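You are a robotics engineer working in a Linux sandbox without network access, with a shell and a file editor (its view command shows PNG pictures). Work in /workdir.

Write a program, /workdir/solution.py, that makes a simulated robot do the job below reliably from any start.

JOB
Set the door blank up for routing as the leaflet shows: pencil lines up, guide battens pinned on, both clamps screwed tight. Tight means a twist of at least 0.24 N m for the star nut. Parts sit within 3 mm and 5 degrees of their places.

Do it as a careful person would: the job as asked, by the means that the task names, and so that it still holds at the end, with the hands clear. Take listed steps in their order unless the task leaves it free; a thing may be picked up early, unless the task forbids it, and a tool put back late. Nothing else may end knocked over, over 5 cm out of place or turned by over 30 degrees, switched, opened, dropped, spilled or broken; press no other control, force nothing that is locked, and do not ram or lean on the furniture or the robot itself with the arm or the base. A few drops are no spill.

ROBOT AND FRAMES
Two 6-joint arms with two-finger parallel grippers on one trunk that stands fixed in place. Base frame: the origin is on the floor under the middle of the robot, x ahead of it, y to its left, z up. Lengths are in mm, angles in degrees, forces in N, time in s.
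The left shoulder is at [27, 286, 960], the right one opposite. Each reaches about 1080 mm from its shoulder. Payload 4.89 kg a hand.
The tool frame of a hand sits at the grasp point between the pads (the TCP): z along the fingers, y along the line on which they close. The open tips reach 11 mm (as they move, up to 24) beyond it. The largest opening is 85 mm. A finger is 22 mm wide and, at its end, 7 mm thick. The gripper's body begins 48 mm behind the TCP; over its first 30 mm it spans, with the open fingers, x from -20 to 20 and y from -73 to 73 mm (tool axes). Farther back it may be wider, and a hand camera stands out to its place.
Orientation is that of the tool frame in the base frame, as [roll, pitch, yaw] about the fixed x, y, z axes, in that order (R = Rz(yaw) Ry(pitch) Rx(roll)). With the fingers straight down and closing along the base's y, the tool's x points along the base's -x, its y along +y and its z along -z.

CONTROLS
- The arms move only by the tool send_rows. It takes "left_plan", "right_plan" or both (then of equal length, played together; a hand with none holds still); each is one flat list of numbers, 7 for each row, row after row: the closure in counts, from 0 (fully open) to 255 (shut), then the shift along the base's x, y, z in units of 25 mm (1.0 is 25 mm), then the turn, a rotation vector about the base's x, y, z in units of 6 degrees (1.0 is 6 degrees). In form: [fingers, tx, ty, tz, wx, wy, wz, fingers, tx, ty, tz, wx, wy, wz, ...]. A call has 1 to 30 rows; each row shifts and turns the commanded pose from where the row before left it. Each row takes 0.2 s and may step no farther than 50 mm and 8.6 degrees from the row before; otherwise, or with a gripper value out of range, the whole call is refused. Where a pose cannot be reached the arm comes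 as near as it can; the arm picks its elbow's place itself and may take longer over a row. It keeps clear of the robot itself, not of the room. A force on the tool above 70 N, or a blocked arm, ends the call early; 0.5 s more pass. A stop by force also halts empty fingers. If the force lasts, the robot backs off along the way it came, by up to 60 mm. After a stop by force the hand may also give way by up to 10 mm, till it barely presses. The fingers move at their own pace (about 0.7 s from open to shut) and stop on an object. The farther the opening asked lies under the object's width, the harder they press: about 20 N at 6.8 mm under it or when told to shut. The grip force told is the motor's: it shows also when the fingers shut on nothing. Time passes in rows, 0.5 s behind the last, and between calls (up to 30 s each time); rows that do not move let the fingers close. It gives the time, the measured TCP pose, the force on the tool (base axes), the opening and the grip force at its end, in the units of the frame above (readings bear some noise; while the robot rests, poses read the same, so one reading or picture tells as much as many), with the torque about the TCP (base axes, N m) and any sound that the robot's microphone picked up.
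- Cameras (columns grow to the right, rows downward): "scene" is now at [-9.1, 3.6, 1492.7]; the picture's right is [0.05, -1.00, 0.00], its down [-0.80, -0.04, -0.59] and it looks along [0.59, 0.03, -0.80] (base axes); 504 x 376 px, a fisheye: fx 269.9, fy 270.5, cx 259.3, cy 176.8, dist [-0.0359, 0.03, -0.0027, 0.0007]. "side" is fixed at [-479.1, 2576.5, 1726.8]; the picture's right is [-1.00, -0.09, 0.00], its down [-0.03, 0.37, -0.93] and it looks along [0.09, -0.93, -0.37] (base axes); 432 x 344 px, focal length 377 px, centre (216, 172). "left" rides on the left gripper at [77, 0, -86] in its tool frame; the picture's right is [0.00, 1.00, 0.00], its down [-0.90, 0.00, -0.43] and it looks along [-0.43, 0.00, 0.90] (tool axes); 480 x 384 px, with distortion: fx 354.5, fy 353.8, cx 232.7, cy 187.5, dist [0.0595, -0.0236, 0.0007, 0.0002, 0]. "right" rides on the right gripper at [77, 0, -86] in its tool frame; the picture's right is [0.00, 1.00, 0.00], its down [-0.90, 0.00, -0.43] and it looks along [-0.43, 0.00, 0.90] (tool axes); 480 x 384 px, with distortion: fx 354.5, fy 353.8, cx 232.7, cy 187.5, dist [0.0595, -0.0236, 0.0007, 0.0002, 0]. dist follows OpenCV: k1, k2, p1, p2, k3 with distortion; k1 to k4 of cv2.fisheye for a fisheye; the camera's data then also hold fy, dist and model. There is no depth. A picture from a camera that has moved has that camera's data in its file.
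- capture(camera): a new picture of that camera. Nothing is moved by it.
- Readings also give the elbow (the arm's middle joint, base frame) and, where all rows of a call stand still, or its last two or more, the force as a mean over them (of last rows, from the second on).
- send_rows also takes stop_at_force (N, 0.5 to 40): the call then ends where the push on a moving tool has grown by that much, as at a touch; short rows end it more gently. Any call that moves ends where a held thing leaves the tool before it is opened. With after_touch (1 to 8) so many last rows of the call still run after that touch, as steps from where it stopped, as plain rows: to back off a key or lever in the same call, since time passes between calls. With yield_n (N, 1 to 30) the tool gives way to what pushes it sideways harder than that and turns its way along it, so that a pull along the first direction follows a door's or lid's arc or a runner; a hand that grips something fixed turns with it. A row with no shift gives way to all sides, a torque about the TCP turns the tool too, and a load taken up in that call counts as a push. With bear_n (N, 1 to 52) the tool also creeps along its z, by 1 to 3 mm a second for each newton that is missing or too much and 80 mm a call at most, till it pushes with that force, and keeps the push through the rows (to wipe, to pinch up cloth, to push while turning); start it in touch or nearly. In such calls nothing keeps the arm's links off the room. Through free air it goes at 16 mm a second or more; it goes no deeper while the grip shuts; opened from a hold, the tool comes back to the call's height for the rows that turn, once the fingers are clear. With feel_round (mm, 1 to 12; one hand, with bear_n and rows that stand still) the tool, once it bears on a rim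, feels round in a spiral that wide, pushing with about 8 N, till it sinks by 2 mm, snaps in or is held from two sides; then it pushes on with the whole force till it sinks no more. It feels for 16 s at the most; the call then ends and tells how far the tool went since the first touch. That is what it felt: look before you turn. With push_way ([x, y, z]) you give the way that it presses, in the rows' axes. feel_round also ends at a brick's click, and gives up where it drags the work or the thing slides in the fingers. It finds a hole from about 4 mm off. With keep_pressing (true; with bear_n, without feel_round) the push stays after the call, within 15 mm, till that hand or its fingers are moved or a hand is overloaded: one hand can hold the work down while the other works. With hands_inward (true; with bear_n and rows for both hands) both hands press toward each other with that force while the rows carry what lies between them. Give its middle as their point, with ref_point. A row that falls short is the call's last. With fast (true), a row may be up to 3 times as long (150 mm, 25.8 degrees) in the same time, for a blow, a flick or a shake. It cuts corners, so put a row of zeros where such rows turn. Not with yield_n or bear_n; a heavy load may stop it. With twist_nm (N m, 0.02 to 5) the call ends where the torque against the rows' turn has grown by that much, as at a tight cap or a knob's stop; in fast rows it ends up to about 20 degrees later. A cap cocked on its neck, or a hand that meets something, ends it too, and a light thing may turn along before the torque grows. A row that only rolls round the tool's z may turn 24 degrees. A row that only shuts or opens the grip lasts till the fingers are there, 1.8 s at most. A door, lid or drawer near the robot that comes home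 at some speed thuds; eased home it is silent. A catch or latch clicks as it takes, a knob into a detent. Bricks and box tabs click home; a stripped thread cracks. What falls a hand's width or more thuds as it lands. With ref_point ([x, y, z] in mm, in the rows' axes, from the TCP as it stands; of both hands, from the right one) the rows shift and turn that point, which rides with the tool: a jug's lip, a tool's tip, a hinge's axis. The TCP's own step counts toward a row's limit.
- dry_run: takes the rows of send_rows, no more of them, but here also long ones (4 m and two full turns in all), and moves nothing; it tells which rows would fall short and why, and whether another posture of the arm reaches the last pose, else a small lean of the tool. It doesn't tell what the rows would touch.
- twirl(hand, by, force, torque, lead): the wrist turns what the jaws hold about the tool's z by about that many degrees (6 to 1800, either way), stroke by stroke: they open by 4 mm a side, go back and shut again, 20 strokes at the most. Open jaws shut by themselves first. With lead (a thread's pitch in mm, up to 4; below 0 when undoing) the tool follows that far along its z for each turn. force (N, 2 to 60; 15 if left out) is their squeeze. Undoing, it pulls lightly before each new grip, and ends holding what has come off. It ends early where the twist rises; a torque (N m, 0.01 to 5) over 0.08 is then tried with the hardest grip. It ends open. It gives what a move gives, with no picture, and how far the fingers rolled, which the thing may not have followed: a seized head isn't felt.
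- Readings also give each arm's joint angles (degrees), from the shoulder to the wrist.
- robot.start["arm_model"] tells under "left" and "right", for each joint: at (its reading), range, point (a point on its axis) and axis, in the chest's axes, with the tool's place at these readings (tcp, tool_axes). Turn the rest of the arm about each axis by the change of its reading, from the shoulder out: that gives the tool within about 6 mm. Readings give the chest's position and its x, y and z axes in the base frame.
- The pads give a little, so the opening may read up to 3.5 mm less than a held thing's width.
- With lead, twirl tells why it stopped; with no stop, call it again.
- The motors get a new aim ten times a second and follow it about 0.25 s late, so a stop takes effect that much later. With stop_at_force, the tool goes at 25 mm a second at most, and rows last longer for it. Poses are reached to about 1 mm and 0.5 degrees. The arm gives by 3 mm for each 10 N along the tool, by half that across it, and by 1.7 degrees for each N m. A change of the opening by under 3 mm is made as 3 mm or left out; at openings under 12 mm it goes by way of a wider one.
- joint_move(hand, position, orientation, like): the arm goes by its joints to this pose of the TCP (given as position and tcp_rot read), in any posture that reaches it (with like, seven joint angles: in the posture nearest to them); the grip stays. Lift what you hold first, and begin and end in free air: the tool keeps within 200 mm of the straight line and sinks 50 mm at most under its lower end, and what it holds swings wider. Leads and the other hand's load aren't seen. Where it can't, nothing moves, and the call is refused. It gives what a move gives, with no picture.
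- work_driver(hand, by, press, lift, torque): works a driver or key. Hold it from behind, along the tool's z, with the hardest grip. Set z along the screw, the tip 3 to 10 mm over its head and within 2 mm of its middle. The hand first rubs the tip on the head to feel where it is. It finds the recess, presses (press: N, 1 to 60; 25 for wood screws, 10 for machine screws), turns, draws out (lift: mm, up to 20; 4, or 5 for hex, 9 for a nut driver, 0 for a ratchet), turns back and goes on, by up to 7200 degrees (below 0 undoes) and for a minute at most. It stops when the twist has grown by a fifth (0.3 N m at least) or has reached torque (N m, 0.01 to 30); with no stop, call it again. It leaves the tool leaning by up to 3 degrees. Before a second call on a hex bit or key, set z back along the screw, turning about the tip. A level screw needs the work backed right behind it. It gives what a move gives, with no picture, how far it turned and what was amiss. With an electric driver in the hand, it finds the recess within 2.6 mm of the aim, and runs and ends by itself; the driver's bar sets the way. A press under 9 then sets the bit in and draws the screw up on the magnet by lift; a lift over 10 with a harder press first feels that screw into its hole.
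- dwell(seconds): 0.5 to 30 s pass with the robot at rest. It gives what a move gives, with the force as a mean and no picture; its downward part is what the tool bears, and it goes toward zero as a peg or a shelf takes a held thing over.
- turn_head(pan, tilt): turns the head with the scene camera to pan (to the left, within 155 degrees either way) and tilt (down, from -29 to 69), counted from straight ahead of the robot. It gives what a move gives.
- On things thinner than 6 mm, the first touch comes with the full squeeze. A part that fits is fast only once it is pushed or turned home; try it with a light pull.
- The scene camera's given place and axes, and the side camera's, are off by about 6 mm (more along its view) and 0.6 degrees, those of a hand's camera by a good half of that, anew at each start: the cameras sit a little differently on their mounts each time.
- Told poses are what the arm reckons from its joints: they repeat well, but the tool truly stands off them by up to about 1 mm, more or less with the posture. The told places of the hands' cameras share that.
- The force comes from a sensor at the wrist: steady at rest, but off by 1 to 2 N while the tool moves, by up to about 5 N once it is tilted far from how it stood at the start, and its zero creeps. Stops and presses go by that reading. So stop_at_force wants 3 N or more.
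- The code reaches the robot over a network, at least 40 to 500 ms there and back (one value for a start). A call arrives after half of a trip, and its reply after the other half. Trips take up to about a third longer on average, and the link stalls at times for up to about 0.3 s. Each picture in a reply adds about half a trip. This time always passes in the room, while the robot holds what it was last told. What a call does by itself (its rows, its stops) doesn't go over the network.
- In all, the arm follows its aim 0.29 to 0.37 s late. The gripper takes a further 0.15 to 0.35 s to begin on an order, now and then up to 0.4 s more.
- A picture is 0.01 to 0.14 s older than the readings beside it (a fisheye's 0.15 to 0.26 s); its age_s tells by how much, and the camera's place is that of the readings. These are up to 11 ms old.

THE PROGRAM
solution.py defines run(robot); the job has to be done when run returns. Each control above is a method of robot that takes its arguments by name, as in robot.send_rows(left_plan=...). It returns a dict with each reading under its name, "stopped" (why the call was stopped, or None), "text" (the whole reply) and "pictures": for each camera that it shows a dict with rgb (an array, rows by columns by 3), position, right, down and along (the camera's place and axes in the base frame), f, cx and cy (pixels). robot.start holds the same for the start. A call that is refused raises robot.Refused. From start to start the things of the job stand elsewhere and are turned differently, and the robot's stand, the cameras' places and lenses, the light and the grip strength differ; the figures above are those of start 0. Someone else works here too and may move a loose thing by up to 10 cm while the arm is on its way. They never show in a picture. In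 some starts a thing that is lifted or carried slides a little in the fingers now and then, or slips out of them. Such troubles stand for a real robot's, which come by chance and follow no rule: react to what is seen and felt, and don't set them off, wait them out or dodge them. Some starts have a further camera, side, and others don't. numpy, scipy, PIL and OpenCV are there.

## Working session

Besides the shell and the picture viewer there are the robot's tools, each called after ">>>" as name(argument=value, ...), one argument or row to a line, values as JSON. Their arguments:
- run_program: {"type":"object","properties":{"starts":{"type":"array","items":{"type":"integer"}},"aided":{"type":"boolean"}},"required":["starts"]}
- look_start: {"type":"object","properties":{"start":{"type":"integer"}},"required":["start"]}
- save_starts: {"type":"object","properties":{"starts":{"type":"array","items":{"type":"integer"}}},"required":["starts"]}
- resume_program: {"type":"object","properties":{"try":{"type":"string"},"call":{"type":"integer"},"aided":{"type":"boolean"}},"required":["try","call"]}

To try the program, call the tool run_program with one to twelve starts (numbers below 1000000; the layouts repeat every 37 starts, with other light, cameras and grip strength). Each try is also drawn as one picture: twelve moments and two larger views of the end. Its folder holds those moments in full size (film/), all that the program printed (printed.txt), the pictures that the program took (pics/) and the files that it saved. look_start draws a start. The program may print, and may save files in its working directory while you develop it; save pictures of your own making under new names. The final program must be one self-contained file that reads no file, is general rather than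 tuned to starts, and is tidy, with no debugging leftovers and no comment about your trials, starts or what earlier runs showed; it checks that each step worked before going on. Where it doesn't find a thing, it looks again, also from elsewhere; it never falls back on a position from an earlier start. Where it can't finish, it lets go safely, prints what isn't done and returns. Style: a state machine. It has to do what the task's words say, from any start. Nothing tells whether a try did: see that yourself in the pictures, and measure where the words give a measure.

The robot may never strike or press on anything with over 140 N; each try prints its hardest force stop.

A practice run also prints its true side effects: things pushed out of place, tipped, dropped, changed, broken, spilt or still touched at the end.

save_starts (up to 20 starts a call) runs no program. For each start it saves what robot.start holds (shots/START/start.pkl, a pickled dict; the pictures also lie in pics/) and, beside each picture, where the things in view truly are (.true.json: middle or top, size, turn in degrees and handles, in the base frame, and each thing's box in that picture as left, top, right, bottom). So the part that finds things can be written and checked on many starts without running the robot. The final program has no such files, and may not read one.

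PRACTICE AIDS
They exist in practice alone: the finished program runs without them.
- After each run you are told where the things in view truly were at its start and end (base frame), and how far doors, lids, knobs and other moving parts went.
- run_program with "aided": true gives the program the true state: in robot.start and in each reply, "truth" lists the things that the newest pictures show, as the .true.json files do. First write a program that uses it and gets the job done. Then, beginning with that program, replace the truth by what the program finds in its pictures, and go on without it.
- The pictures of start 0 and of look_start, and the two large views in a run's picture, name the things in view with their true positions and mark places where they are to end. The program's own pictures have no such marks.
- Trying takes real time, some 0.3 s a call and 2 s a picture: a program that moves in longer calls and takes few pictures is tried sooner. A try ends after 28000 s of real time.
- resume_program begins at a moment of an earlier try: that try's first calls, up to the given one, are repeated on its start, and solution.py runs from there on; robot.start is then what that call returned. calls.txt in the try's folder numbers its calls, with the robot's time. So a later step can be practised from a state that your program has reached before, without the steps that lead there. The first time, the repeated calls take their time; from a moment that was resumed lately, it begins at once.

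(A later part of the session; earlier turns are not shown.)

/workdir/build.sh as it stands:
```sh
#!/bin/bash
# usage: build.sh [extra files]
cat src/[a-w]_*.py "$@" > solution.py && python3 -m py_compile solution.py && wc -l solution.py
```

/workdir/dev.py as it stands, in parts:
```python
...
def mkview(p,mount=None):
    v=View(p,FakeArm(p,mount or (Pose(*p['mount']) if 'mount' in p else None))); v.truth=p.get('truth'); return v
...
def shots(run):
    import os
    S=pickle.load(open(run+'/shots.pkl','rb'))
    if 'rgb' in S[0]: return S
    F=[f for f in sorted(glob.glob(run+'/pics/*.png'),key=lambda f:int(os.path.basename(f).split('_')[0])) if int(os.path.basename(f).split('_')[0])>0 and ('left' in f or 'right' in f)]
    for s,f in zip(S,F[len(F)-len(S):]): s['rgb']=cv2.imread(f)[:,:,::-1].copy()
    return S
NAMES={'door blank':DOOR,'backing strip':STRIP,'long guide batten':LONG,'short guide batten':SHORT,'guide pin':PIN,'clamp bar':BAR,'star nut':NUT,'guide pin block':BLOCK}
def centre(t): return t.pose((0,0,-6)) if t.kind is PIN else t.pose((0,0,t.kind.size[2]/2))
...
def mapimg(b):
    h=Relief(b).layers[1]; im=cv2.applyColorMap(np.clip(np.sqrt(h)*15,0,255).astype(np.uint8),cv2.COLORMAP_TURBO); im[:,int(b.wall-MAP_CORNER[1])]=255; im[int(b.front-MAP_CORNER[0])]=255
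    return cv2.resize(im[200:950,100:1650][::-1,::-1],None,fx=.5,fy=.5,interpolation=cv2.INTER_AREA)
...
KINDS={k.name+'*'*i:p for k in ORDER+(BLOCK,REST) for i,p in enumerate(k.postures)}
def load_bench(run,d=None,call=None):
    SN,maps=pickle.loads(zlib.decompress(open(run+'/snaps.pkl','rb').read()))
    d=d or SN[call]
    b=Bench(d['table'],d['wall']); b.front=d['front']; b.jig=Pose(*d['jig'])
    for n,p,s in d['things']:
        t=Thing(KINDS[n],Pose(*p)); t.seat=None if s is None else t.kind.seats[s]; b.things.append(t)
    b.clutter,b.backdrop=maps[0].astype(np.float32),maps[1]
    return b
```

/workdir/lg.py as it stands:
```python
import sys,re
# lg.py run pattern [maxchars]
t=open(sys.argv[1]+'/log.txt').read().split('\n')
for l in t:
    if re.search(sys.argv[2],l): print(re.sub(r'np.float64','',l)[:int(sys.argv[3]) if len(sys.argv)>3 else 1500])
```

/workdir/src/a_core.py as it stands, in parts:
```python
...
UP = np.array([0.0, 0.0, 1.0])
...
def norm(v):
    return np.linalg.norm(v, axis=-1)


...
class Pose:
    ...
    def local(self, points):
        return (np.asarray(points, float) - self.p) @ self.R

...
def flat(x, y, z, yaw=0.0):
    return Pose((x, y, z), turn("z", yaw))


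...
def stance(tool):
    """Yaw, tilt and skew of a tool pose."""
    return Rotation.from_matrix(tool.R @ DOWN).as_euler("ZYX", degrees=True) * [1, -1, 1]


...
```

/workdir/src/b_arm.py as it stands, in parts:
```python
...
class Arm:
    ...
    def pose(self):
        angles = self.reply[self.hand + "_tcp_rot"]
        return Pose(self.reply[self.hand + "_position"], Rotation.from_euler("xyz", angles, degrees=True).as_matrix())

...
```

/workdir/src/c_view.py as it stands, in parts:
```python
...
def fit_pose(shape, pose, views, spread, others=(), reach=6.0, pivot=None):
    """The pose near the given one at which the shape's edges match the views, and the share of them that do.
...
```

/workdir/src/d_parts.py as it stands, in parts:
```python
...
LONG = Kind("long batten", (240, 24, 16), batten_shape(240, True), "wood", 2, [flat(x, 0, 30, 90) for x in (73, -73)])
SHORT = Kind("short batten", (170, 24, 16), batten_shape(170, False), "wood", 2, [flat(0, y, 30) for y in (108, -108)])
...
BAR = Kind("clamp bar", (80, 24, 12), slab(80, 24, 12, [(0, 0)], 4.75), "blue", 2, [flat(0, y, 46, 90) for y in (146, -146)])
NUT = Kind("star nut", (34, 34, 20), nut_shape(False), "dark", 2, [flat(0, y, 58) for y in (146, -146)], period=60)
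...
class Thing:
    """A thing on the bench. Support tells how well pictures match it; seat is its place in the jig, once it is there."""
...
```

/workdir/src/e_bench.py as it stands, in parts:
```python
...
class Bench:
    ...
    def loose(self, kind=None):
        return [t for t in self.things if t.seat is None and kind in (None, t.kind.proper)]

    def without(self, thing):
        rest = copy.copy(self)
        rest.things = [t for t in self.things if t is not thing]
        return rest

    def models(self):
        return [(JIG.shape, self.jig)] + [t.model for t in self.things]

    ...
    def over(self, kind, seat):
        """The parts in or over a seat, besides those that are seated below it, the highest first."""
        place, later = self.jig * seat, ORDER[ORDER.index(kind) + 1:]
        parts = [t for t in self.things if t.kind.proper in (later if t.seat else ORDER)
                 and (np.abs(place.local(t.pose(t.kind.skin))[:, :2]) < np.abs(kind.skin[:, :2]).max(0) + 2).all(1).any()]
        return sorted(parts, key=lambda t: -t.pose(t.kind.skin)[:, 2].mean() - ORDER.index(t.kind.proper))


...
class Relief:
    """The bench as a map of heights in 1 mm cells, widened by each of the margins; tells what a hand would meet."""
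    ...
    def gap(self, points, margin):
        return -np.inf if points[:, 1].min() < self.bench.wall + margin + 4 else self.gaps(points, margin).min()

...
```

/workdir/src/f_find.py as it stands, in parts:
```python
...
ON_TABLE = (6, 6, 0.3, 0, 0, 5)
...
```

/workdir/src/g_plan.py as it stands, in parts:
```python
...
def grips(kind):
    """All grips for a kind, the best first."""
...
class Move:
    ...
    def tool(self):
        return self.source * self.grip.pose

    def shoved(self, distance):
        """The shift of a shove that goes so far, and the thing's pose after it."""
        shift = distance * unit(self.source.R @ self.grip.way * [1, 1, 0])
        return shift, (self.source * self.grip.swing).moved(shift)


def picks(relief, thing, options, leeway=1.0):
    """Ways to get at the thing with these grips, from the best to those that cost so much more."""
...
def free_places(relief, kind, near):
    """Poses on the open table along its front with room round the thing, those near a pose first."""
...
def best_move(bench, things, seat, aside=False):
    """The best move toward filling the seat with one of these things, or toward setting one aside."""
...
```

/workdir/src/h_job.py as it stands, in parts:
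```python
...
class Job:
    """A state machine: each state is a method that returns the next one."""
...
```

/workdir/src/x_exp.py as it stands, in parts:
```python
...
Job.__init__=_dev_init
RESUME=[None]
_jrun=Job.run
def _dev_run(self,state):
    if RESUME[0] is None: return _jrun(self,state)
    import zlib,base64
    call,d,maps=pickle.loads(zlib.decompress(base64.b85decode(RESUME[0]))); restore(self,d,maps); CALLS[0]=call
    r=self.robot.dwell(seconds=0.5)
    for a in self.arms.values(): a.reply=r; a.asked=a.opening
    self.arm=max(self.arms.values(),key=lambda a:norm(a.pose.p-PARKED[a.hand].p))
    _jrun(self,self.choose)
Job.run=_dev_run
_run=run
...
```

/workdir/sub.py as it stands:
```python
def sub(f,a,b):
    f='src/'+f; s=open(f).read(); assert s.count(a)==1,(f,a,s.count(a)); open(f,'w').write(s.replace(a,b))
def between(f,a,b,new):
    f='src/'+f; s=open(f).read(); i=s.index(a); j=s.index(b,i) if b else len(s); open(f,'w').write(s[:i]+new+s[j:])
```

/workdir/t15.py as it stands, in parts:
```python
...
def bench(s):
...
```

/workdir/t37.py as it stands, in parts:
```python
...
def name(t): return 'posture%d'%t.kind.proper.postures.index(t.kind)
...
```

```bash
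cd /workdir && cat > t38.py <<'E'
exec(open('dev.py').read())
import time
R='runs/014_start6'
SN=pickle.loads(zlib.decompress(open(R+'/snaps.pkl','rb').read()))[0]
calls=sorted(SN)
rng=np.random.default_rng(1)
for proper,n in ((LONG,3),(SHORT,5),(BAR,11),(NUT,13)):
    c=[c for c in calls if sum(s is not None for _,_,s in SN[c]['things'])==n][0]
    for kind in proper.postures[1:]:
        for trial in range(5):
            b=load_bench(R,call=c)
            t=b.loose(proper)[0]; b.things.remove(t)
            rel=Relief(b)
            for _ in range(2000):
                p=flat(rng.uniform(640,950),rng.uniform(-480,350),b.table,rng.uniform(0,360))
                if rel.gap(p(kind.skin)*[1,1,0]+UP*(b.table+1),8)>0: break
            t=Thing(kind,p); b.things.append(t); log=[]; t0=time.time()
            seat=proper.seats[0]
            for step in range(3):
                m=best_move(b,[t],seat)
                if m is None: log.append('FAIL'); break
                log.append('%s %s c%.1f %s'%('right' if m.way else 'shove' if m.distance else 'seat' if m.seat else 'stage',m.hand[0],m.cost,stance(m.tool).round()))
                if m.way: log.append('-> %s %s'%(m.target,stance(m.way[-1]).round())); break
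                t.pose=m.target or m.shoved(m.distance)[1]
            print(proper.name,proper.postures.index(kind),p.p[:2].round(),round(p.yaw),'%.0fs'%(time.time()-t0),' | '.join(log),flush=True)
E
time python3 t38.py 2>&1 | cut -c1-260
```

```text
long batten 1 [ 703. -262.] -90 2s stage r c2.7 [90. -0.  0.] | right r c0.3 [ 90. -50.  -0.] | -> (666.0, -240.4, 739.9; yaw 90.00, lean 0.00) [90. 25.  0.]
long batten 1 [ 642. -262.] 152 0s right r c0.3 [-28. -50.   0.] | -> (666.0, -280.4, 739.9; yaw -90.00, lean 0.00) [-90.  25.   0.]
long batten 1 [ 663. -266.] -85 0s right r c0.4 [ 95. -50.   0.] | -> (666.0, -280.4, 739.9; yaw -90.00, lean 0.00) [-90.  25.   0.]
long batten 1 [ 698. -154.] 83 0s right r c0.4 [-97. -50.   0.] | -> (666.0, -160.4, 739.9; yaw 90.00, lean 0.00) [90. 25.  0.]
long batten 1 [ 651. -325.] -117 2s stage r c2.6 [63. -0.  0.] | right r c0.3 [ 90. -50.  -0.] | -> (666.0, -240.4, 739.9; yaw 90.00, lean 0.00) [90. 25.  0.]
long batten 2 [ 654. -335.] 69 1s right r c1.8 [69. -0.  0.] | -> (666.0, -280.4, 739.9; yaw 90.00, lean 0.00) [90. -0. 45.]
long batten 2 [ 701. -278.] 178 0s right r c1.7 [-2. -0.  0.] | -> (666.0, -280.4, 739.9; yaw -90.00, lean 0.00) [ 90.   0. -45.]
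long batten 2 [ 646. -240.] -79 0s right l c1.6 [-79.  -0.   0.] | -> (666.0, -240.4, 739.9; yaw -90.00, lean 0.00) [-90.  -0.  45.]
long batten 2 [ 648. -341.] -90 0s right r c1.9 [-90.  -0.   0.] | -> (666.0, -280.4, 739.9; yaw 90.00, lean 0.00) [90. -0. 45.]
long batten 2 [ 666. -221.] 92 0s right r c1.9 [-88.  -0.   0.] | -> (666.0, -240.4, 739.9; yaw -90.00, lean 0.00) [ 90.   0. -45.]
short batten 1 [775. 243.] 138 0s right l c1.0 [138. -50.   0.] | -> (666.2, 120.2, 739.9; yaw -90.00, lean 0.00) [-90.  25.   0.]
short batten 1 [ 935. -292.] 59 2s stage r c2.6 [59. -0.  0.] | right r c0.4 [-90. -50.   0.] | -> (666.2, -239.8, 739.9; yaw 90.00, lean 0.00) [90. 25.  0.]
short batten 1 [799. 177.] -1 3s stage r c6.3 [-1. -0.  0.] | right l c0.3 [-90. -50.   0.] | -> (666.2, 120.2, 739.9; yaw -90.00, lean 0.00) [-90.  25.   0.]
short batten 1 [774. 256.] -59 0s right l c0.5 [121. -50.   0.] | -> (666.2, 120.2, 739.9; yaw -90.00, lean 0.00) [-90.  25.   0.]
short batten 1 [711. 160.] -106 0s right l c0.3 [ 74. -50.  -0.] | -> (666.2, 120.2, 739.9; yaw -90.00, lean 0.00) [-90.  25.   0.]
short batten 2 [ 908. -359.] -50 0s right r c2.0 [-50.   8.  -0.] | -> (666.2, -279.8, 739.9; yaw 90.00, lean 0.00) [84.  6. 45.]
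short batten 2 [662.  36.] -89 0s right r c1.8 [91. -0.  0.] | -> (666.2, 80.2, 739.9; yaw -90.00, lean 0.00) [ 90.   0. -45.]
short batten 2 [684.  14.] -65 0s right l c1.7 [-65.  -0.   0.] | -> (666.2, -39.8, 739.9; yaw -90.00, lean 0.00) [-90.  -0.  45.]
short batten 2 [ 643. -209.] -25 0s right l c1.6 [-25.  -0.   0.] | -> (666.2, -199.8, 739.9; yaw -90.00, lean 0.00) [-90.  -0.  45.]
short batten 2 [937. 187.] 166 0s right l c2.0 [-14.   8.   0.] | -> (666.2, 120.2, 739.9; yaw -90.00, lean 0.00) [ 96.   6. -45.]
clamp bar 1 [ 705. -128.] -101 3s stage r c6.7 [79. -8. -7.] | right r c0.3 [ 0. -0.  0.] | -> (666.1, -120.1, 739.9; yaw 0.00, lean 0.00) [ 0. -0. 42.]
clamp bar 1 [ 879. -390.] -19 0s right r c0.3 [-19.  -0.   0.] | -> (666.1, -360.1, 739.9; yaw 180.00, lean 0.00) [ -0.  -0. -42.]
clamp bar 1 [ 849. -428.] -59 0s right r c0.4 [-59.  -0.   0.] | -> (666.1, -360.1, 739.9; yaw 180.00, lean 0.00) [ -0.  -0. -42.]
clamp bar 1 [941. 215.] 4 0s right l c0.3 [ 4. -0.  0.] | -> (666.1, 199.9, 739.9; yaw 0.00, lean 0.00) [ 0. -0. 42.]
clamp bar 1 [ 796. -416.] -24 0s right r c0.3 [-24.  -0.   0.] | -> (666.1, -360.1, 739.9; yaw 180.00, lean 0.00) [ -0.  -0. -42.]
star nut 1 [ 642. -119.] 102 0s right r c2.5 [102. -62.  -0.] | -> (666.3, -120.3, 739.9; yaw 0.00, lean 0.00) [ 0. 45.  0.]
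star nut 1 [673. 130.] 123 0s right r c2.5 [123. -62.  -0.] | -> (666.3, 119.7, 739.9; yaw 60.00, lean 0.00) [60. 45.  0.]
star nut 1 [ 652. -369.] -70 0s right r c2.4 [-10. -62.  -0.] | -> (666.3, -360.3, 739.9; yaw 0.00, lean 0.00) [ 0. 45.  0.]
star nut 1 [ 828. -302.] -109 3s stage r c4.5 [-49.  -0.   0.] | right r c2.4 [  0. -62.   0.] | -> (666.3, -320.3, 739.9; yaw 0.00, lean 0.00) [ 0. 45.  0.]
star nut 1 [680.  79.] -124 0s right r c2.5 [116. -62.   0.] | -> (666.3, 79.7, 739.9; yaw 0.00, lean 0.00) [ 0. 45.  0.]
real	0m23.669s
user	0m23.161s
sys	0m0.190s
```

```bash
cd /workdir && cat > t39.py <<'E'
exec(open('dev.py').read())
import sys
for R,lo,hi in (('runs/018_start2',190,260),('runs/018_start7',110,170),('runs/018_start4',150,220),('runs/018_start10',190,260),('runs/018_start10',540,620)):
    SN=pickle.loads(zlib.decompress(open(R+'/snaps.pkl','rb').read()))[0]
    print(R)
    for c in sorted(SN):
        if lo<=c<=hi:
            d=SN[c]; print('  ',c,'seated',sum(s is not None for _,_,s in d['things']),[(n.split()[0],np.round(p[0]).astype(int).tolist()) for n,p,s in d['things'] if s is None and n.split()[0] in('long','short','star')])
E
python3 t39.py
```

```text
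runs/018_start2
   208 seated 6 [('short', [927, -554, 740]), ('star', [710, -390, 740]), ('star', [796, -480, 740])]
   224 seated 6 [('star', [710, -390, 740]), ('star', [796, -480, 740]), ('short', [716, -38, 740])]
   237 seated 6 [('star', [710, -390, 740]), ('star', [796, -480, 740]), ('short', [666, -41, 740])]
runs/018_start7
   122 seated 3 [('long', [833, -326, 741]), ('long', [880, -279, 740]), ('short', [972, -404, 741]), ('short', [956, -534, 741]), ('star', [619, -476, 741]), ('star', [780, -571, 741])]
   140 seated 3 [('long', [880, -278, 740]), ('short', [972, -404, 741]), ('short', [956, -534, 741]), ('star', [619, -476, 741]), ('star', [780, -571, 741]), ('long', [870, -53, 793])]
runs/018_start4
   162 seated 4 [('long', [862, -247, 740]), ('short', [951, -404, 740]), ('short', [907, -346, 739]), ('star', [699, -369, 740]), ('star', [669, -496, 740])]
   188 seated 4 [('short', [951, -404, 740]), ('short', [907, -346, 739]), ('star', [699, -369, 740]), ('star', [669, -496, 740])]
   206 seated 4 [('short', [951, -404, 740]), ('short', [907, -346, 740]), ('star', [698, -369, 740]), ('star', [669, -496, 740])]
runs/018_start10
   208 seated 6 [('short', [695, -488, 740]), ('star', [632, -488, 741]), ('star', [815, -466, 741])]
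   233 seated 7 [('star', [633, -489, 741]), ('star', [815, -466, 741])]
runs/018_start10
   546 seated 13 [('star', [666, -40, 741]), ('star', [849, -394, 730])]
   578 seated 14 [('star', [849, -394, 730])]
   579 seated 14 []
   597 seated 14 [('star', [848, -394, 740])]
   615 seated 14 [('star', [850, -377, 731])]
   616 seated 14 []
```

```bash
cd /workdir && sed -n 205,210p runs/018_start2/calls.txt | cut -c1-200; ls runs/018_start2 | head -20; ls runs/019_start1; cat runs/019_start1/printed.txt | head -20 | cut -c1-300
```

```text
205 449.0 s send_rows
206 449.3 s capture
207 453.8 s send_rows
208 454.2 s capture
209 459.1 s send_rows
210 459.5 s capture
calls.txt
film
film.png
log.txt
pics
printed.txt
shots.pkl
snaps.pkl
solution.py
picscat: runs/019_start1/printed.txt: No such file or directory
```

```bash
cd /workdir && cat > mkresume.py <<'E'
# usage: mkresume.py run:call[:dropkind] ...   (keyed by the robot's clock)
import sys,pickle,zlib,base64
plain=lambda x: x.tolist() if hasattr(x,'tolist') else {k:plain(v) for k,v in x.items()} if isinstance(x,dict) else type(x)(plain(v) for v in x) if isinstance(x,(list,tuple)) else x
out={}
for a in sys.argv[1:]:
    run,c,*drop=a.split(':'); run='runs/'+run; c=int(c)
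    SN,maps=pickle.loads(zlib.decompress(open(run+'/snaps.pkl','rb').read()))
    d=plain(SN[c]); d['things']=[t for t in d['things'] if not (t[2] is None and t[0].split()[0] in drop)]
    t=[float(l.split()[1]) for l in open(run+'/calls.txt') if l.split()[0]==str(c)][0]
    out[t]=base64.b85encode(zlib.compress(pickle.dumps((c,d,maps)),9)); print(run,c,t)
open('src/y_resume.py','w').write('RESUME[0]=%r\n'%out)
E
cat > e1.py <<'E'
exec(open('sub.py').read())
sub('x_exp.py',"base64.b85decode(RESUME[0])","base64.b85decode(RESUME[0][min(RESUME[0],key=lambda t:abs(t-self.robot.start['clock']))])")
sub('x_exp.py',"    _jrun(self,self.choose)\n","    SEATED[0]=sum(t.seat is not None for t in self.bench.things)\n    _jrun(self,self.choose)\n")
sub('x_exp.py',"RESUME=[None]\n","""RESUME=[None]; SEATED=[None]; MORE=[1]
_choose=Job.choose
def choose(self):
    if SEATED[0] is not None and sum(t.seat is not None for t in self.bench.things)>=SEATED[0]+MORE[0]: return self.park
    return _choose(self)
Job.choose=choose
""")
E
python3 e1.py; python3 lg.py 018_start2 'choose@2[0-4]' 900 | cut -c1-1000; echo; python3 lg.py 018_start7 'choose@140' 900 | cut -c1-900
```

```text
Traceback (most recent call last):
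  File "/workdir/lg.py", line 3, in <module>
    t=open(sys.argv[1]+'/log.txt').read().split('\n')
      ~~~~^^^^^^^^^^^^^^^^^^^^^^^^
FileNotFoundError: [Errno 2] No such file or directory: '018_start2/log.txt'
Traceback (most recent call last):
  File "/workdir/lg.py", line 3, in <module>
    t=open(sys.argv[1]+'/log.txt').read().split('\n')
      ~~~~^^^^^^^^^^^^^^^^^^^^^^^^
FileNotFoundError: [Errno 2] No such file or directory: '018_start7/log.txt'
```

```bash
cd /workdir && python3 mkresume.py 018_start2:224:short 018_start7:140:long 018_start4:188 018_start10:233 018_start10:597:star && ./build.sh src/x_exp.py src/y_resume.py; python3 lg.py runs/018_start10 'choose@(208|233)' 1200 | cut -c1-1200
```

```text
runs/018_start2 224 489.7
runs/018_start7 140 238.2
runs/018_start4 188 373.6
runs/018_start10 233 474.2
runs/018_start10 597 1370.0
2137 solution.py
[choose@208] right short batten at (695.3, -487.8, 740.5; yaw 93.06, lean 0.00) [-86.94 -0. 0. ] cost 1.2 (0.0, -108.0, 30.0; yaw 0.00, lean 0.00); [approach] #67; #68; short batten at (695.3, -487.7, 739.9; yaw 93.02, lean 0.00) [-0.25 0.18 -0.18] [-86.98 -0. 0. ] 35.00; [grasp] at [0.1 -0. 0.1][-0.09 -0.2 -0.02]; width 23.90 [0.3 0. 0.7]; [carry] #69; in hand [0.1 -0.6 -0.5][-0.16 0.06 0.04] 0.88; INDUCED 13 22; SETBACK the right arm was stopped on its way: None; [recover] FELL (833.4, -165.1, 865.1; yaw -3.56, lean 0.08); [check] #70; #71; SIGHT short batten [0.2 -0.3 -4.3][0.48 -2.27 0.2 ] [0.58 0.54]; #72; #73; SIGHT short batten [0.1 0.4 -8.4][-0.09 -1.12 -0.51] [0.51 0.48]; #74; #75; SIGHT short batten [-2. -0.5 -17.4][0.49 -0.72 0.33] [0.7 0.58]; SIGHT long batten [0.3 -0.6 0.8][-0.37 -0.65 -0.21] [0.87]; SIGHT long batten [-0.6 -0.6 -0. ][0.67 -0.15 0.15] [0.88]; SIGHT short batten [0.4 -0.7 -0.4][0.15 0.67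 0.24] [0.94]; 
[choose@233] left guide pin at (602.3, 85.8, 747.7; yaw -31.02, lean 90.00) [-31.02 -45. 0. ] cost 0.0 (73.0, -108.0, 46.0; yaw 0.00, lean 0.00); [approach] #76; #77; guide pin at (603.1, 85.1, 747.7; yaw -32.61, lean 90.00) [0.37 -0.72 -0.01] [-32.61 -45. -0. ] 32; [grasp] at [-0.1 0.5 -0. ][-0.29 -0.05 -0.28]; width 14.00 [-1. -1. 0.9]; [carry] [insert] #78; in hand [-0. -0.1 -0.1][-0.04 -0.23 -0.01] 0.77; jig [0.3 -0.2 0.5][0. 0. -0.] 0.85; 0 True [0.1 0.1 0.2][0.16 -0.09 -0.38] [1.1 0. 1.7]; #79; in hand [0. 0. 0.][-0.2 -0.25 0.01] 0.92; miss [-0.04 0.07 0.22] [0.17 0.23 0.3 ]; [release] [push_home] pushed True [-0.07 -0. -2.9 ] [0.4 -0.1 2.6]; [check] #80; #81; SIGHT guide pin [-0.7 0.3 -3.1][-0.46 -1.4 -0.02] [0.97 0.44 0.44]; SIGHT long batten [0.3 -0. -0.7][0.77 0.09 0.04] [1.]; SIGHT short batten [0.6 0.1 -1.4][0.27 2.74 0.3 ] [0.61 0.54]; 
```

```bash
cd /workdir && sed -i "s/if not (t\[2\] is None and t\[0\].split()\[0\] in drop)\]/if not (t[2] is None and t[0].split()[0] in drop or t[2]==1 and t[0].split()[0]+'!' in drop)]/" mkresume.py && python3 mkresume.py 018_start2:224:short 018_start7:140:long 018_start4:188 '018_start10:233:short!' 018_start10:597:star && ./build.sh src/x_exp.py src/y_resume.py
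```

```text
runs/018_start2 224 489.7
runs/018_start7 140 238.2
runs/018_start4 188 373.6
runs/018_start10 233 474.2
runs/018_start10 597 1370.0
2137 solution.py
```

>>> resume_program(
  try="018_start2",
  call=224,
  aided=true,
)

```text
start 2: the program ran to its end; ended at 1436 s after 375 calls; force stops 0; side effects: none; picture: runs/020_start2/film.png
truly, at the start (base frame, mm): door blank middle [915.0, 314.0, 768.0], turned -2.0 degrees; guide pin middle [607.0, 250.0, 747.0], turned 105.0 degrees; guide pin middle [766.0, 175.0, 747.0], turned 83.0 degrees; guide pin middle [752.0, 445.0, 747.0], turned 64.0 degrees; guide pin middle [741.0, 331.0, 747.0], turned 148.0 degrees; backing strip middle [686.0, 97.0, 749.0], turned -88.0 degrees; long guide batten middle [852.0, -269.0, 748.0], turned -9.0 degrees; short guide batten middle [959.0, -414.0, 748.0], turned -78.0 degrees; clamp bar middle [645.0, -505.0, 746.0], turned 54.0 degrees; backing strip middle [662.0, -195.0, 749.0], turned -83.0 degrees; long guide batten middle [847.0, -330.0, 748.0], turned 0.0 degrees; short guide batten middle [927.0, -553.0, 748.0], turned 127.0 degrees; clamp bar middle [773.0, -405.0, 746.0], turned -93.0 degrees; star nut middle [710.0, -390.0, 750.0], turned -20.0 degrees; star nut middle [797.0, -480.0, 750.0], turned -178.0 degrees; guide pin block middle [670.0, 315.0, 751.0], turned -90.0 degrees
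truly, at the end (base frame, mm): door blank middle [840.0, -40.0, 779.0], turned -90.0 degrees; backing strip middle [897.0, -41.0, 764.0], turned 90.0 degrees; long guide batten middle [769.0, -41.0, 804.0], turned -90.0 degrees; short guide batten middle [825.0, 69.0, 797.0], turned -89.0 degrees; clamp bar middle [645.0, -505.0, 746.0], turned 54.0 degrees; backing strip middle [783.0, -40.0, 764.0], turned -90.0 degrees; long guide batten middle [913.0, -40.0, 793.0], turned 90.0 degrees; short guide batten middle [646.0, -320.0, 748.0], turned 180.0 degrees; clamp bar middle [773.0, -405.0, 746.0], turned -93.0 degrees; star nut middle [710.0, -390.0, 750.0], turned -20.0 degrees; star nut middle [797.0, -480.0, 750.0], turned -178.0 degrees; guide pin block middle [670.0, 315.0, 751.0], turned -90.0 degrees
Gave up: the long batten would not go into its seat
Not done: 1 x long batten
Not done: 2 x short batten
Not done: 4 x guide pin
Not done: 2 x clamp bar
Not done: 2 x star nut
seated 4 calls 599 real 1557 ['the short batten has moved;', 'the short batten has moved;', 'the short batten has moved;', 'the long batten has moved;', 'the long batten has moved;', 'the long batten has moved;', 'the long batten has moved;', 'the long batten has moved;'] caught 8
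```

```bash
cd /workdir && cut -c1-1100 runs/020_start2/log.txt | head -14
```

```text
[choose@225] [search] #0; #1; #2; #3; #4; #5; #6; #7; 740.05 -659.00 596.00 17; 
[choose@242] right short batten at (711.3, -36.4, 740.3; yaw 75.32, lean 0.00) [75.32 8. -7. ] cost 7.6 None; [approach] #8; #9; SETBACK the short batten has moved; [recover] 
[choose@249] right short batten at (710.5, -35.5, 740.0; yaw 76.51, lean 0.00) [76.51 15. -7. ] cost 7.7 None; [approach] #10; #11; SETBACK the short batten has moved; [recover] 
[choose@255] left short batten at (710.4, -35.8, 739.8; yaw 76.76, lean 0.00) [-103.24 -15. 7. ] cost 7.7 None; [approach] #12; #13; short batten at (711.4, -35.0, 739.9; yaw 76.62, lean 0.00) [0.57 0.99 0.14] [-103.38 -15. 7. ] 32.00; [grasp] at [-0.4 0. 0.4][0.07 -0.12 -0.24]; width 24.00 [-0.4 -0.4 0.9]; [lay_down] 
[choose@269] right short batten at (665.9, -40.6, 740.1; yaw -90.00, lean 0.00) [90. -0. 0.] cost 0.6 (0.0, -108.0, 30.0; yaw 0.00, lean 0.00); [approach] #14; #15; SETBACK the short batten has moved; [recover] 
[choose@276] right short batten at (665.8, -40.4, 739.8; yaw -90.92, lean 0.00) [89.08 8. 0. ] cost 0.8 (0.0, -108.0, 30.0; yaw 0.00, lean 0.00); [approach] #16; #17; short batten at (665.9, -38.9, 739.2; yaw -90.97, lean 0.00) [-0.01 1.21 -0.43] [89.03 8. 0. ] 42.00; [grasp] at [0.1 -0.2 -0.6][0. 0. -0.03]; width 24.00 [0.2 -0.3 1.3]; [carry] #18; in hand [-0.2 -2.9 -3.7][3.7 0.02 0.18] 0.88; [seat] #19; in hand [0.3 0.1 0.3][-0. -0.58 0.01] 0.89; jig [-0.2 0. -0.3][0. 0. 0.11] 0.89; 6 True [0.1 0.1 -0.4][-0.21 -0.19 -0.21] [0.8 0.5 2.1]; 0 False [0.2 -0.1 2.4][0.09 0.21 0.01] [0.8 0.2 0.6]; felt None [0.8 -0.5 2. ][0.19 -0.09 0.02] [0.1 0. 6.3]; 0 True [0.6 -0.5 2. ][0.19 -0.09 0.02] [0.6 0.1 7. ]; felt None [0.2 0.5 1.8][-0.31 -0.39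 -0.21] [0.7 -1. 5.4]; 0 False [0. 0.4 1.8][-0.21 -0.29 -0.11] [0.7 0.2 0.9]; #20; in hand [1.5 -0.3 6.6][-0.05 -7.6 -0.24] 0.89; miss [-1.4 -0.12 -3.28] [2.52 1.04 20.1 ]; CAUGHT; #21; in hand [-0.1 -0.1 -0.6][0.03 0.08 -0.13] 0.86; jig [-0. 0.3 0.3][0. 0. 0.02] 0.89; 6 True [-0.3 0. -0. ][0.08 -0.01 -0.01] [0.8 3.3 2.9]; 0 False [0.4 -0.1 3.2][-0.12 0
[choose@324] right short batten at (838.7, -148.8, 791.6; yaw -0.28, lean 0.14) [-0.28 -0.13 -0.05] cost 2.7 None; [approach] #27; #28; short batten at (838.9, -148.7, 792.2; yaw -0.29, lean 0.14) [0.17 0.24 0.28] [-0.29 -0.13 -0.05] 42.00; [grasp] at [0.2 0.7 -0.4][-0.25 0.07 -0.01]; width 24.00 [0.1 0.7 0.7]; [lay_down] 
[choose@337] right short batten at (665.8, -160.6, 740.1; yaw 90.00, lean 0.00) [90. -50. -0.] cost 0.3 None; [approach] #29; #30; short batten at (666.0, -160.2, 739.7; yaw 90.46, lean 0.00) [-0.1 0.16 0.17] [90.46 -50. -0. ] 42.00; [grasp] at [0.4 0.4 0.5][-0.3 -0.07 0.32]; width 24.00 [-0.5 1.9 -1. ]; [turn_over] turned True [0.7 0.4 0.7][0.5 0.09 -0.16] [0.2 -0.2 2.4] 24.00; [check] #31; #32; SIGHT short batten 0 (666.6, -154.1, 739.8; yaw 89.70, lean 0.00) [0.96]; SIGHT long batten 0 [0.2 0.8 -0.6][-0.14 -0.09 -0.29] [0.96 0.77 0.66]; 
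[choose@355] right short batten at (666.6, -154.1, 739.8; yaw 89.70, lean 0.00) [89.7 8. 0. ] cost 0.8 (0.0, -108.0, 30.0; yaw 0.00, lean 0.00); [approach] #33; #34; short batten at (667.0, -153.9, 739.4; yaw 89.66, lean 0.00) [0.12 0.65 -0.09] [89.66 8. 0. ] 42.00; [grasp] at [-0.3 0.2 -0.2][0.2 -0.4 -0.22]; width 24.00 [0.5 0. 0.3]; [carry] #35; in hand [0.1 0.1 -0.5][-0.1 -0.01 -0. ] 0.98; [seat] #36; in hand [-0.6 0.1 0.3][-0.01 0.07 0.03] 0.96; jig [0.1 0. -0.1][0. 0. 0.06] 0.92; 6 True [0. 0.6 0.9][-0.02 -0.54 -0.09] [-0.1 0.7 1.5]; 0 False [-0.8 0.4 2.3][0.18 -0.04 0.04] [1.2 0.1 1.4]; felt None [0.6 -0.3 2.4][0.18 -0.04 0.04] [-0.5 0.4 4.7]; 0 True [0.1 -0.1 2.4][-0.11 -0.04 0.1 ] [1.8 0.1 7.7]; felt None [0.3 -0.3 -1. ][-0.02 0.06 -0.09] [1.6 0.9 4. ]; 0 True [-0.3 -0.4 -0.8][-0.02 0.06 -0.09] [1.5 0.5 4.1]; #37; in hand [-0.4 0. 0.2][-0.1 0.46 -0.08] 1.00; miss [-0.91 0.79 -1.54] [-0.69 1.15 0.18]; [release] [check] #38; #39; SIGHT short batten 0 [-0.5 1.3 -1.7][-0.12 -0.13 -0.01] [0.98 0.49 0.55]; SIGHT long batten 1 [0. 1.4 -0.3][0.9 0.37 0.2 ] [0.79 0.95 0.92]; SIGHT lon
[choose@383] left long batten at (766.4, -38.9, 788.0; yaw 89.62, lean 2.21) [-90.38 -2.17 -0.4 ] cost 2.6 None; [approach] #40; #41; SETBACK the long batten has moved; [recover] 
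[choose@390] left long batten at (766.2, -24.7, 787.5; yaw 89.90, lean 2.21) [-90.1 -2.17 -0.4 ] cost 2.7 None; [approach] #42; #43; SETBACK the long batten has moved; [recover] 
[choose@396] left long batten at (765.4, -23.7, 787.5; yaw 90.44, lean 2.21) [-89.56 -2.17 -0.4 ] cost 2.7 None; [approach] #44; #45; SETBACK the long batten has moved; [recover] 
[choose@402] left long batten at (765.5, -23.5, 787.5; yaw 90.45, lean 2.21) [-89.55 -2.17 -0.4 ] cost 2.8 None; [approach] #46; #47; SETBACK the long batten has moved; [recover] 
```

View /workdir/runs/020_start2/film.png

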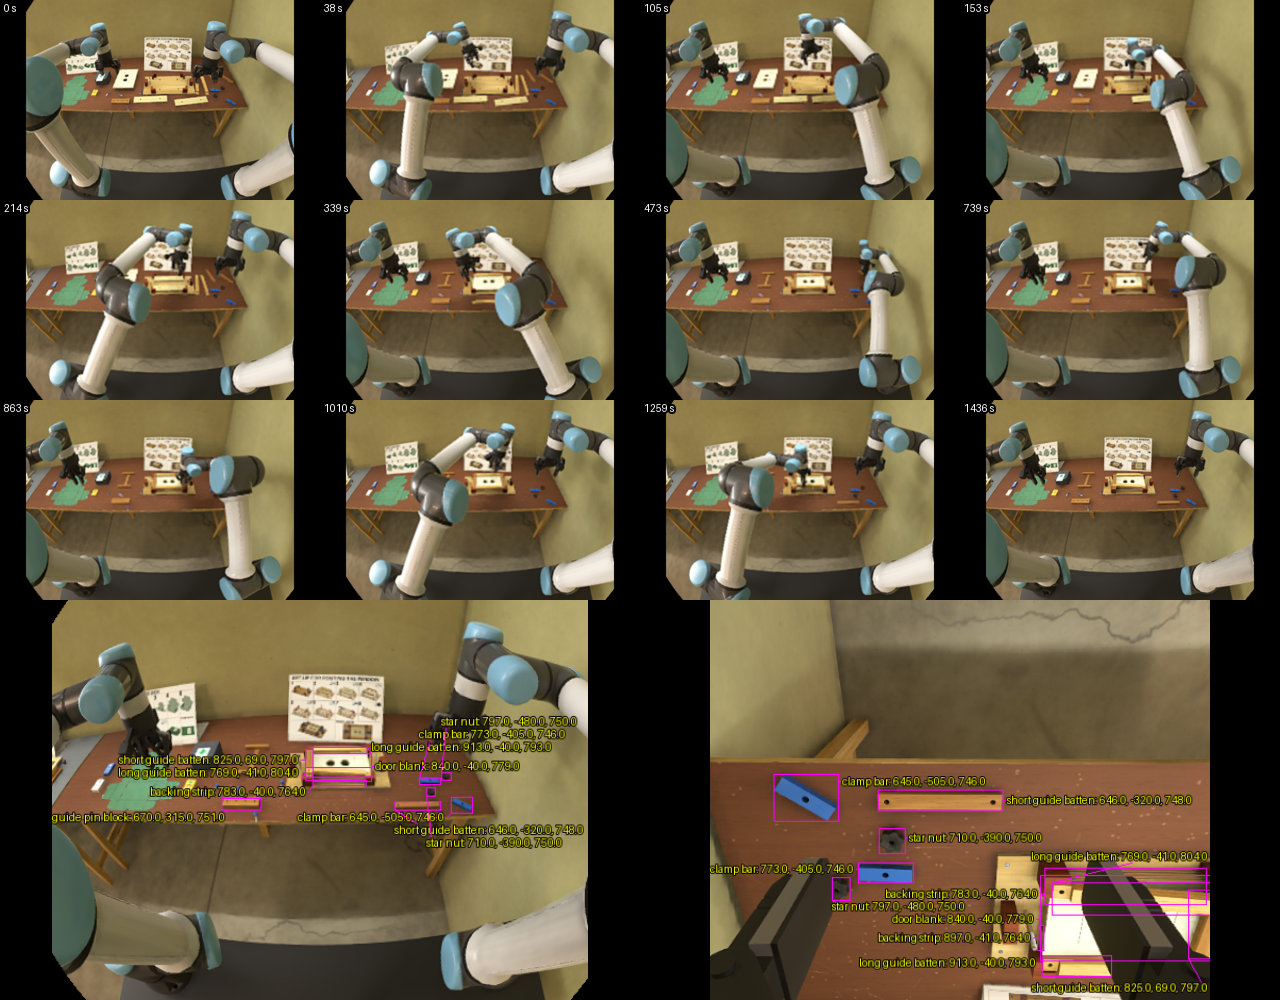

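```bash
cd /workdir && cat > t40.py <<'E'
exec(open('dev.py').read())
import sys
# posture discrimination on approach views
def run(R):
    S=shots(R); out=[]
    for i in range(len(S)-1):
        a,b=S[i],S[i+1]
        if a['tag']=='approach' and b['tag']=='approach' and b['job']['kind'] and 'batten' in b['job']['kind'] and b['opening']<80 and a['opening']>80:
            V=[mkview(a),mkview(b)]; bench=load_bench(R,b['job']); kind=KINDS[b['job']['kind']].proper
            t=min(bench.loose(kind),key=lambda t:norm(t.pose.local(V[1].tool.p)[1:2]) + max(0,abs(t.pose.local(V[1].tool.p)[0])-100))
            T=[u for v in V for u in v.truth if NAMES.get(u['name']) is kind]
            if not T: continue
            u=min(T,key=lambda u:norm(np.array(u['centre'])-centre(t)))
            if u['centre'][2]>750 or norm(np.array(u['centre'])-centre(t))>12: continue
            others=bench.without(t).models()
            res=[[fit_pose(k.shape,t.pose,vs,ON_TABLE,others,7.0,flat(*t.pose.p))[1] for k in kind.postures[:2]] for vs in (V[:1],V[1:],V)]
            out.append((R[5:],i,kind.name[0],round(u.get('tilt',0)),np.array(res).ravel()))
    return out
A=[]
for R in sorted(glob.glob('runs/014_*')+glob.glob('runs/018_*')+glob.glob('runs/020_*')):
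    try: A+=run(R)
    except FileNotFoundError: pass
for k in 'ls':
    for flip in (0,1):
        X=np.array([a[4] for a in A if a[2]==k and (a[3]>90)==flip])
        if len(X):
            d=(X[:,0::2]-X[:,1::2])*(1-2*flip)
            print(k,flip,len(X),'true min',X[:,flip::2].min(0),'margin min',d.min(0),'p10',np.percentile(d,10,axis=0),'median',np.median(d,0))
for a in A:
    if a[3]>90 or a[4][4]-a[4][5]<0.06: print(*a)
E
time python3 t40.py
```

```text
l 0 45 true min [0.57 0.16 0.54] margin min [-0.21 -0.13 -0.05] p10 [-0.04  0.03  0.22] median [0.22 0.19 0.28]
l 1 4 true min [1.   0.58 1.  ] margin min [ 0.29 -0.02  0.36] p10 [0.29 0.08 0.37] median [0.3  0.34 0.39]
s 0 42 true min [0.86 0.87 0.87] margin min [0.24 0.35 0.34] p10 [0.28 0.45 0.36] median [0.29 0.48 0.44]
s 1 4 true min [0.99 0.72 0.96] margin min [0.21 0.24 0.27] p10 [0.21 0.26 0.29] median [0.22 0.35 0.34]
014_start42 47 l 0 [0.57 0.78 0.67 0.8  0.59 0.64]
018_start2 72 s 180 [0.76 0.99 0.57 0.95 0.69 0.97]
018_start7 63 l 180 [0.7  1.   0.6  0.58 0.59 1.  ]
018_start7 69 l 180 [0.7  1.   0.67 1.   0.61 1.  ]
018_start7 77 l 180 [0.7  1.   0.57 0.93 0.64 1.  ]
020_start2 14 s 180 [0.78 0.99 0.42 0.93 0.6  0.97]
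020_start2 16 s 180 [0.79 0.99 0.48 0.72 0.63 0.96]
020_start2 29 s 180 [0.58 0.99 0.66 0.97 0.62 0.98]
020_start2 68 l 180 [0.71 1.   0.63 1.   0.61 1.  ]
real	0m47.908s
user	0m38.811s
sys	0m1.956s
```

```bash
cd /workdir && cut -c1-700 runs/020_start2/log.txt | tail -n +15 | sed 's/\[approach\] #[0-9]*; #[0-9]*; SETBACK the long batten has moved; \[recover\]/MOVED/' | head -24
```

```text
[choose@408] left long batten at (765.5, -23.8, 787.4; yaw 90.47, lean 2.21) [-89.53 -2.17 -0.4 ] cost 2.8 None; MOVED 
[choose@414] left long batten at (765.3, -23.5, 787.4; yaw 90.43, lean 2.21) [-89.62 -10.17 -0.41] cost 2.8 None; MOVED 
[choose@420] left long batten at (765.5, -23.6, 787.4; yaw 90.47, lean 2.21) [-89.48 5.83 -0.4 ] cost 2.8 None; MOVED 
[choose@426] left long batten at (765.3, -23.6, 787.4; yaw 90.45, lean 2.21) [-89.6 -10.17 -0.41] cost 2.8 None; MOVED 
[choose@432] left long batten at (765.4, -23.7, 787.3; yaw 90.45, lean 2.21) [-89.6 -10.17 -0.41] cost 2.9 None; MOVED 
[choose@438] right long batten at (766.3, -20.3, 787.1; yaw 89.79, lean 2.21) [-90.7 -52.17 -0.65] cost 2.3 None; MOVED 
[choose@445] left long batten at (765.9, -21.6, 786.9; yaw 89.76, lean 2.21) [-90.18 5.83 -0.4 ] cost 2.9 None; MOVED 
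[choose@451] left long batten at (765.4, -21.9, 786.9; yaw 90.46, lean 2.21) [-89.6 -10.17 -0.41] cost 3.0 None; [approach] #62; #63; long batten at (766.2, -22.7, 786.9; yaw 89.78, lean 2.21) [-0.7 -1.1 -0.02] [-90.72 -52.17 -0.65] 42.00; [grasp] at [-0.1 0. -0.2][0.03 -0.09 -0.1 ]; width 24.00 [2. 0.6 1.7]; [turn_over] turned True [-0.3 0.3 0.2][0.2 0. 0. ] [1.2 0.1 2.2] 24.00; [check] #64; #65; SIGHT long batten 1 (665.4, -55.6, 739.6; yaw 89.92, lean 0.00) [0.96]; SIGHT short batten 0 [-0. 22.7 7.2][1.15 -5.38 -25.41] [0.34 0.3 0.28 0.89]; KNOCKED 60.44; 
[choose@472] right short batten at (839.2, -126.1, 792.3; yaw -25.56, lean 5.45) [-25.56 4.95 2.3 ] cost 3.2 None; [approach] #66; #67; short batten at (840.0, -124.9, 791.7; yaw -25.00, lean 5.45) [0.93 -0.08 -0.46] [-25. 4.95 2.3 ] 42.00; [grasp] at [0.4 0.6 0. ][0.07 -0.09 0.01]; width 24.00 [0.9 0.2 -0.4]; [lay_down] 
[choose@485] SETBACK no grip was found for a short batten; [recover] 
[choose@486] right long batten at (665.4, -55.6, 739.6; yaw 89.92, lean 0.00) [-90.08 -50. 0. ] cost 0.3 None; [approach] #68; #69; long batten at (665.5, -55.3, 739.3; yaw 89.93, lean 0.00) [0.43 0.14 -0.17] [-90.07 -50. 0. ] 42.00; [grasp] at [0.4 -0.1 0.3][-0. -0.06 -0.2 ]; width 24.00 [0.6 0.3 2. ]; [turn_over] turned True [0.3 0.7 0.3][-0.3 -0. 0.1] [0.3 0. 1.8] 24.00; [check] #70; #71; SIGHT long batten 0 (665.7, -35.5, 740.1; yaw 90.15, lean 0.00) [0.94]; 
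[choose@506] left long batten at (665.7, -35.5, 740.1; yaw 90.15, lean 0.00) [-89.85 -0. 0. ] cost 0.6 (-73.0, 0.0, 30.0; yaw 90.00, lean 0.00); [approach] #72; #73; long batten at (665.8, -35.1, 739.8; yaw 90.17, lean 0.00) [0.28 0.38 -0.3 ] [-89.83 -0. 0. ] 42.00; [grasp] at [-0.2 -0.4 0. ][-0. -0. -0.37]; width 24.00 [0.5 -0.7 0.6]; [carry] #74; in hand [0.2 -0.2 0.3][-0.48 0.04 0.38] 0.97; [seat] #75; in hand [-0.1 -0.2 -0.2][-0.2 -0.18 -0.07] 0.98; jig [0.1 -0. -0. ][0. 0. 0.03] 0.53; 0.50 False [-0. -0.5 12.5][0.22 0.06 -0.17] [0.2 -0.4 1.5]; felt None [0.8 0.2 12.4][-0.18 0.06 -0.17] [0.6 -2.3 4.1]; 0.50 False [0.7 0.3 12.4][-0.18 0.16 -0.17] [0.9 -0.7 1.4]; felt None [0.7 -0.3 12.3][
[choose@557] left long batten at (665.2, -0.5, 740.1; yaw 89.98, lean 0.00) [-90.02 -8. 0. ] cost 0.8 (-73.0, 0.0, 30.0; yaw 90.00, lean 0.00); [approach] #85; #86; long batten at (665.1, -0.2, 740.0; yaw 89.98, lean 0.00) [0.28 0.59 -0.1 ] [-90.02 -8. 0. ] 42.00; [grasp] at [-0.4 -0.4 0.1][0.1 0.2 0.05]; width 24.00 [0.7 -1.2 0.7]; [carry] #87; in hand [0.1 -0.2 0.3][-0.67 0.03 0.27] 0.90; [seat] #88; in hand [0.1 -0.1 0.5][-0.38 0.34 0.08] 0.93; jig [0.1 0. -0. ][0. 0. -0.03] 0.22; 0.50 False [0.1 -0.8 13.5][0.34 -0.13 -0.02] [0.9 0.2 1.2]; felt None [0.3 -0.3 13.4][-0.16 -0.03 -0. ] [0.7 -1.6 4. ]; 0.50 False [0.2 -0.1 13.3][-0.16 -0.03 0.1 ] [0.6 -0.3 1.3]; felt None [0.1 -0.2 13.2][-0.1
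```

```bash
cd /workdir && cat > t41.py <<'E'
exec(open('dev.py').read())
b=load_bench('runs/020_start2',call=485)
for t in b.things: print(t,t.kind.proper.postures.index(t.kind),t.seat is not None)
t=b.over(LONG,LONG.seats[1])[0]; print('>>',t)
rel=Relief(b.without(t))
print(len(picks(rel,t,grips(t.kind))),[ (round(m.cost,1),m.hand) for m in picks(rel,t,grips(t.kind))[:5]])
print(list(free_places(rel,t.kind,t.pose))[:5])
cv2.imwrite('v/a.png',mapimg(b))
E
python3 t41.py
```

```text
pin block at (669.8, 314.2, 740.2; yaw 89.91, lean 0.00) 0 False
clamp bar at (644.3, -504.4, 740.2; yaw 53.75, lean 0.00) 0 False
clamp bar at (772.8, -404.8, 739.8; yaw 87.01, lean 0.00) 0 False
star nut at (709.7, -389.4, 740.1; yaw 40.14, lean 0.00) 0 False
star nut at (796.4, -479.5, 739.9; yaw 61.40, lean 0.00) 0 False
guide pin at (756.5, 441.9, 747.1; yaw -25.23, lean 90.00) 0 False
guide pin at (771.4, 173.9, 747.0; yaw -6.32, lean 90.00) 0 False
guide pin at (744.5, 335.6, 747.0; yaw 59.56, lean 90.00) 0 False
guide pin at (612.8, 251.0, 747.2; yaw 16.47, lean 90.00) 0 False
backing strip at (896.6, -40.5, 754.9; yaw 90.00, lean 0.00) 0 True
backing strip at (782.7, -40.3, 755.5; yaw 90.01, lean 0.00) 0 True
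door rest at (915.1, 313.5, 740.2; yaw 177.72, lean 0.00) 0 False
door blank at (839.6, -40.6, 773.3; yaw 89.99, lean 0.00) 0 True
long batten at (912.8, -40.6, 784.8; yaw 90.03, lean 0.00) 0 True
short batten at (839.5, 67.9, 784.4; yaw -0.09, lean 0.00) 0 False
short batten at (645.8, -320.6, 740.1; yaw -90.00, lean 0.00) 0 False
long batten at (665.4, -55.6, 739.6; yaw 89.92, lean 0.00) 1 False
>> short batten at (839.5, 67.9, 784.4; yaw -0.09, lean 0.00)
25 [(np.float64(0.5), 'left'), (np.float64(0.5), 'right'), (np.float64(0.5), 'left'), (np.float64(0.7), 'left'), (np.float64(0.7), 'right')]
[]
```

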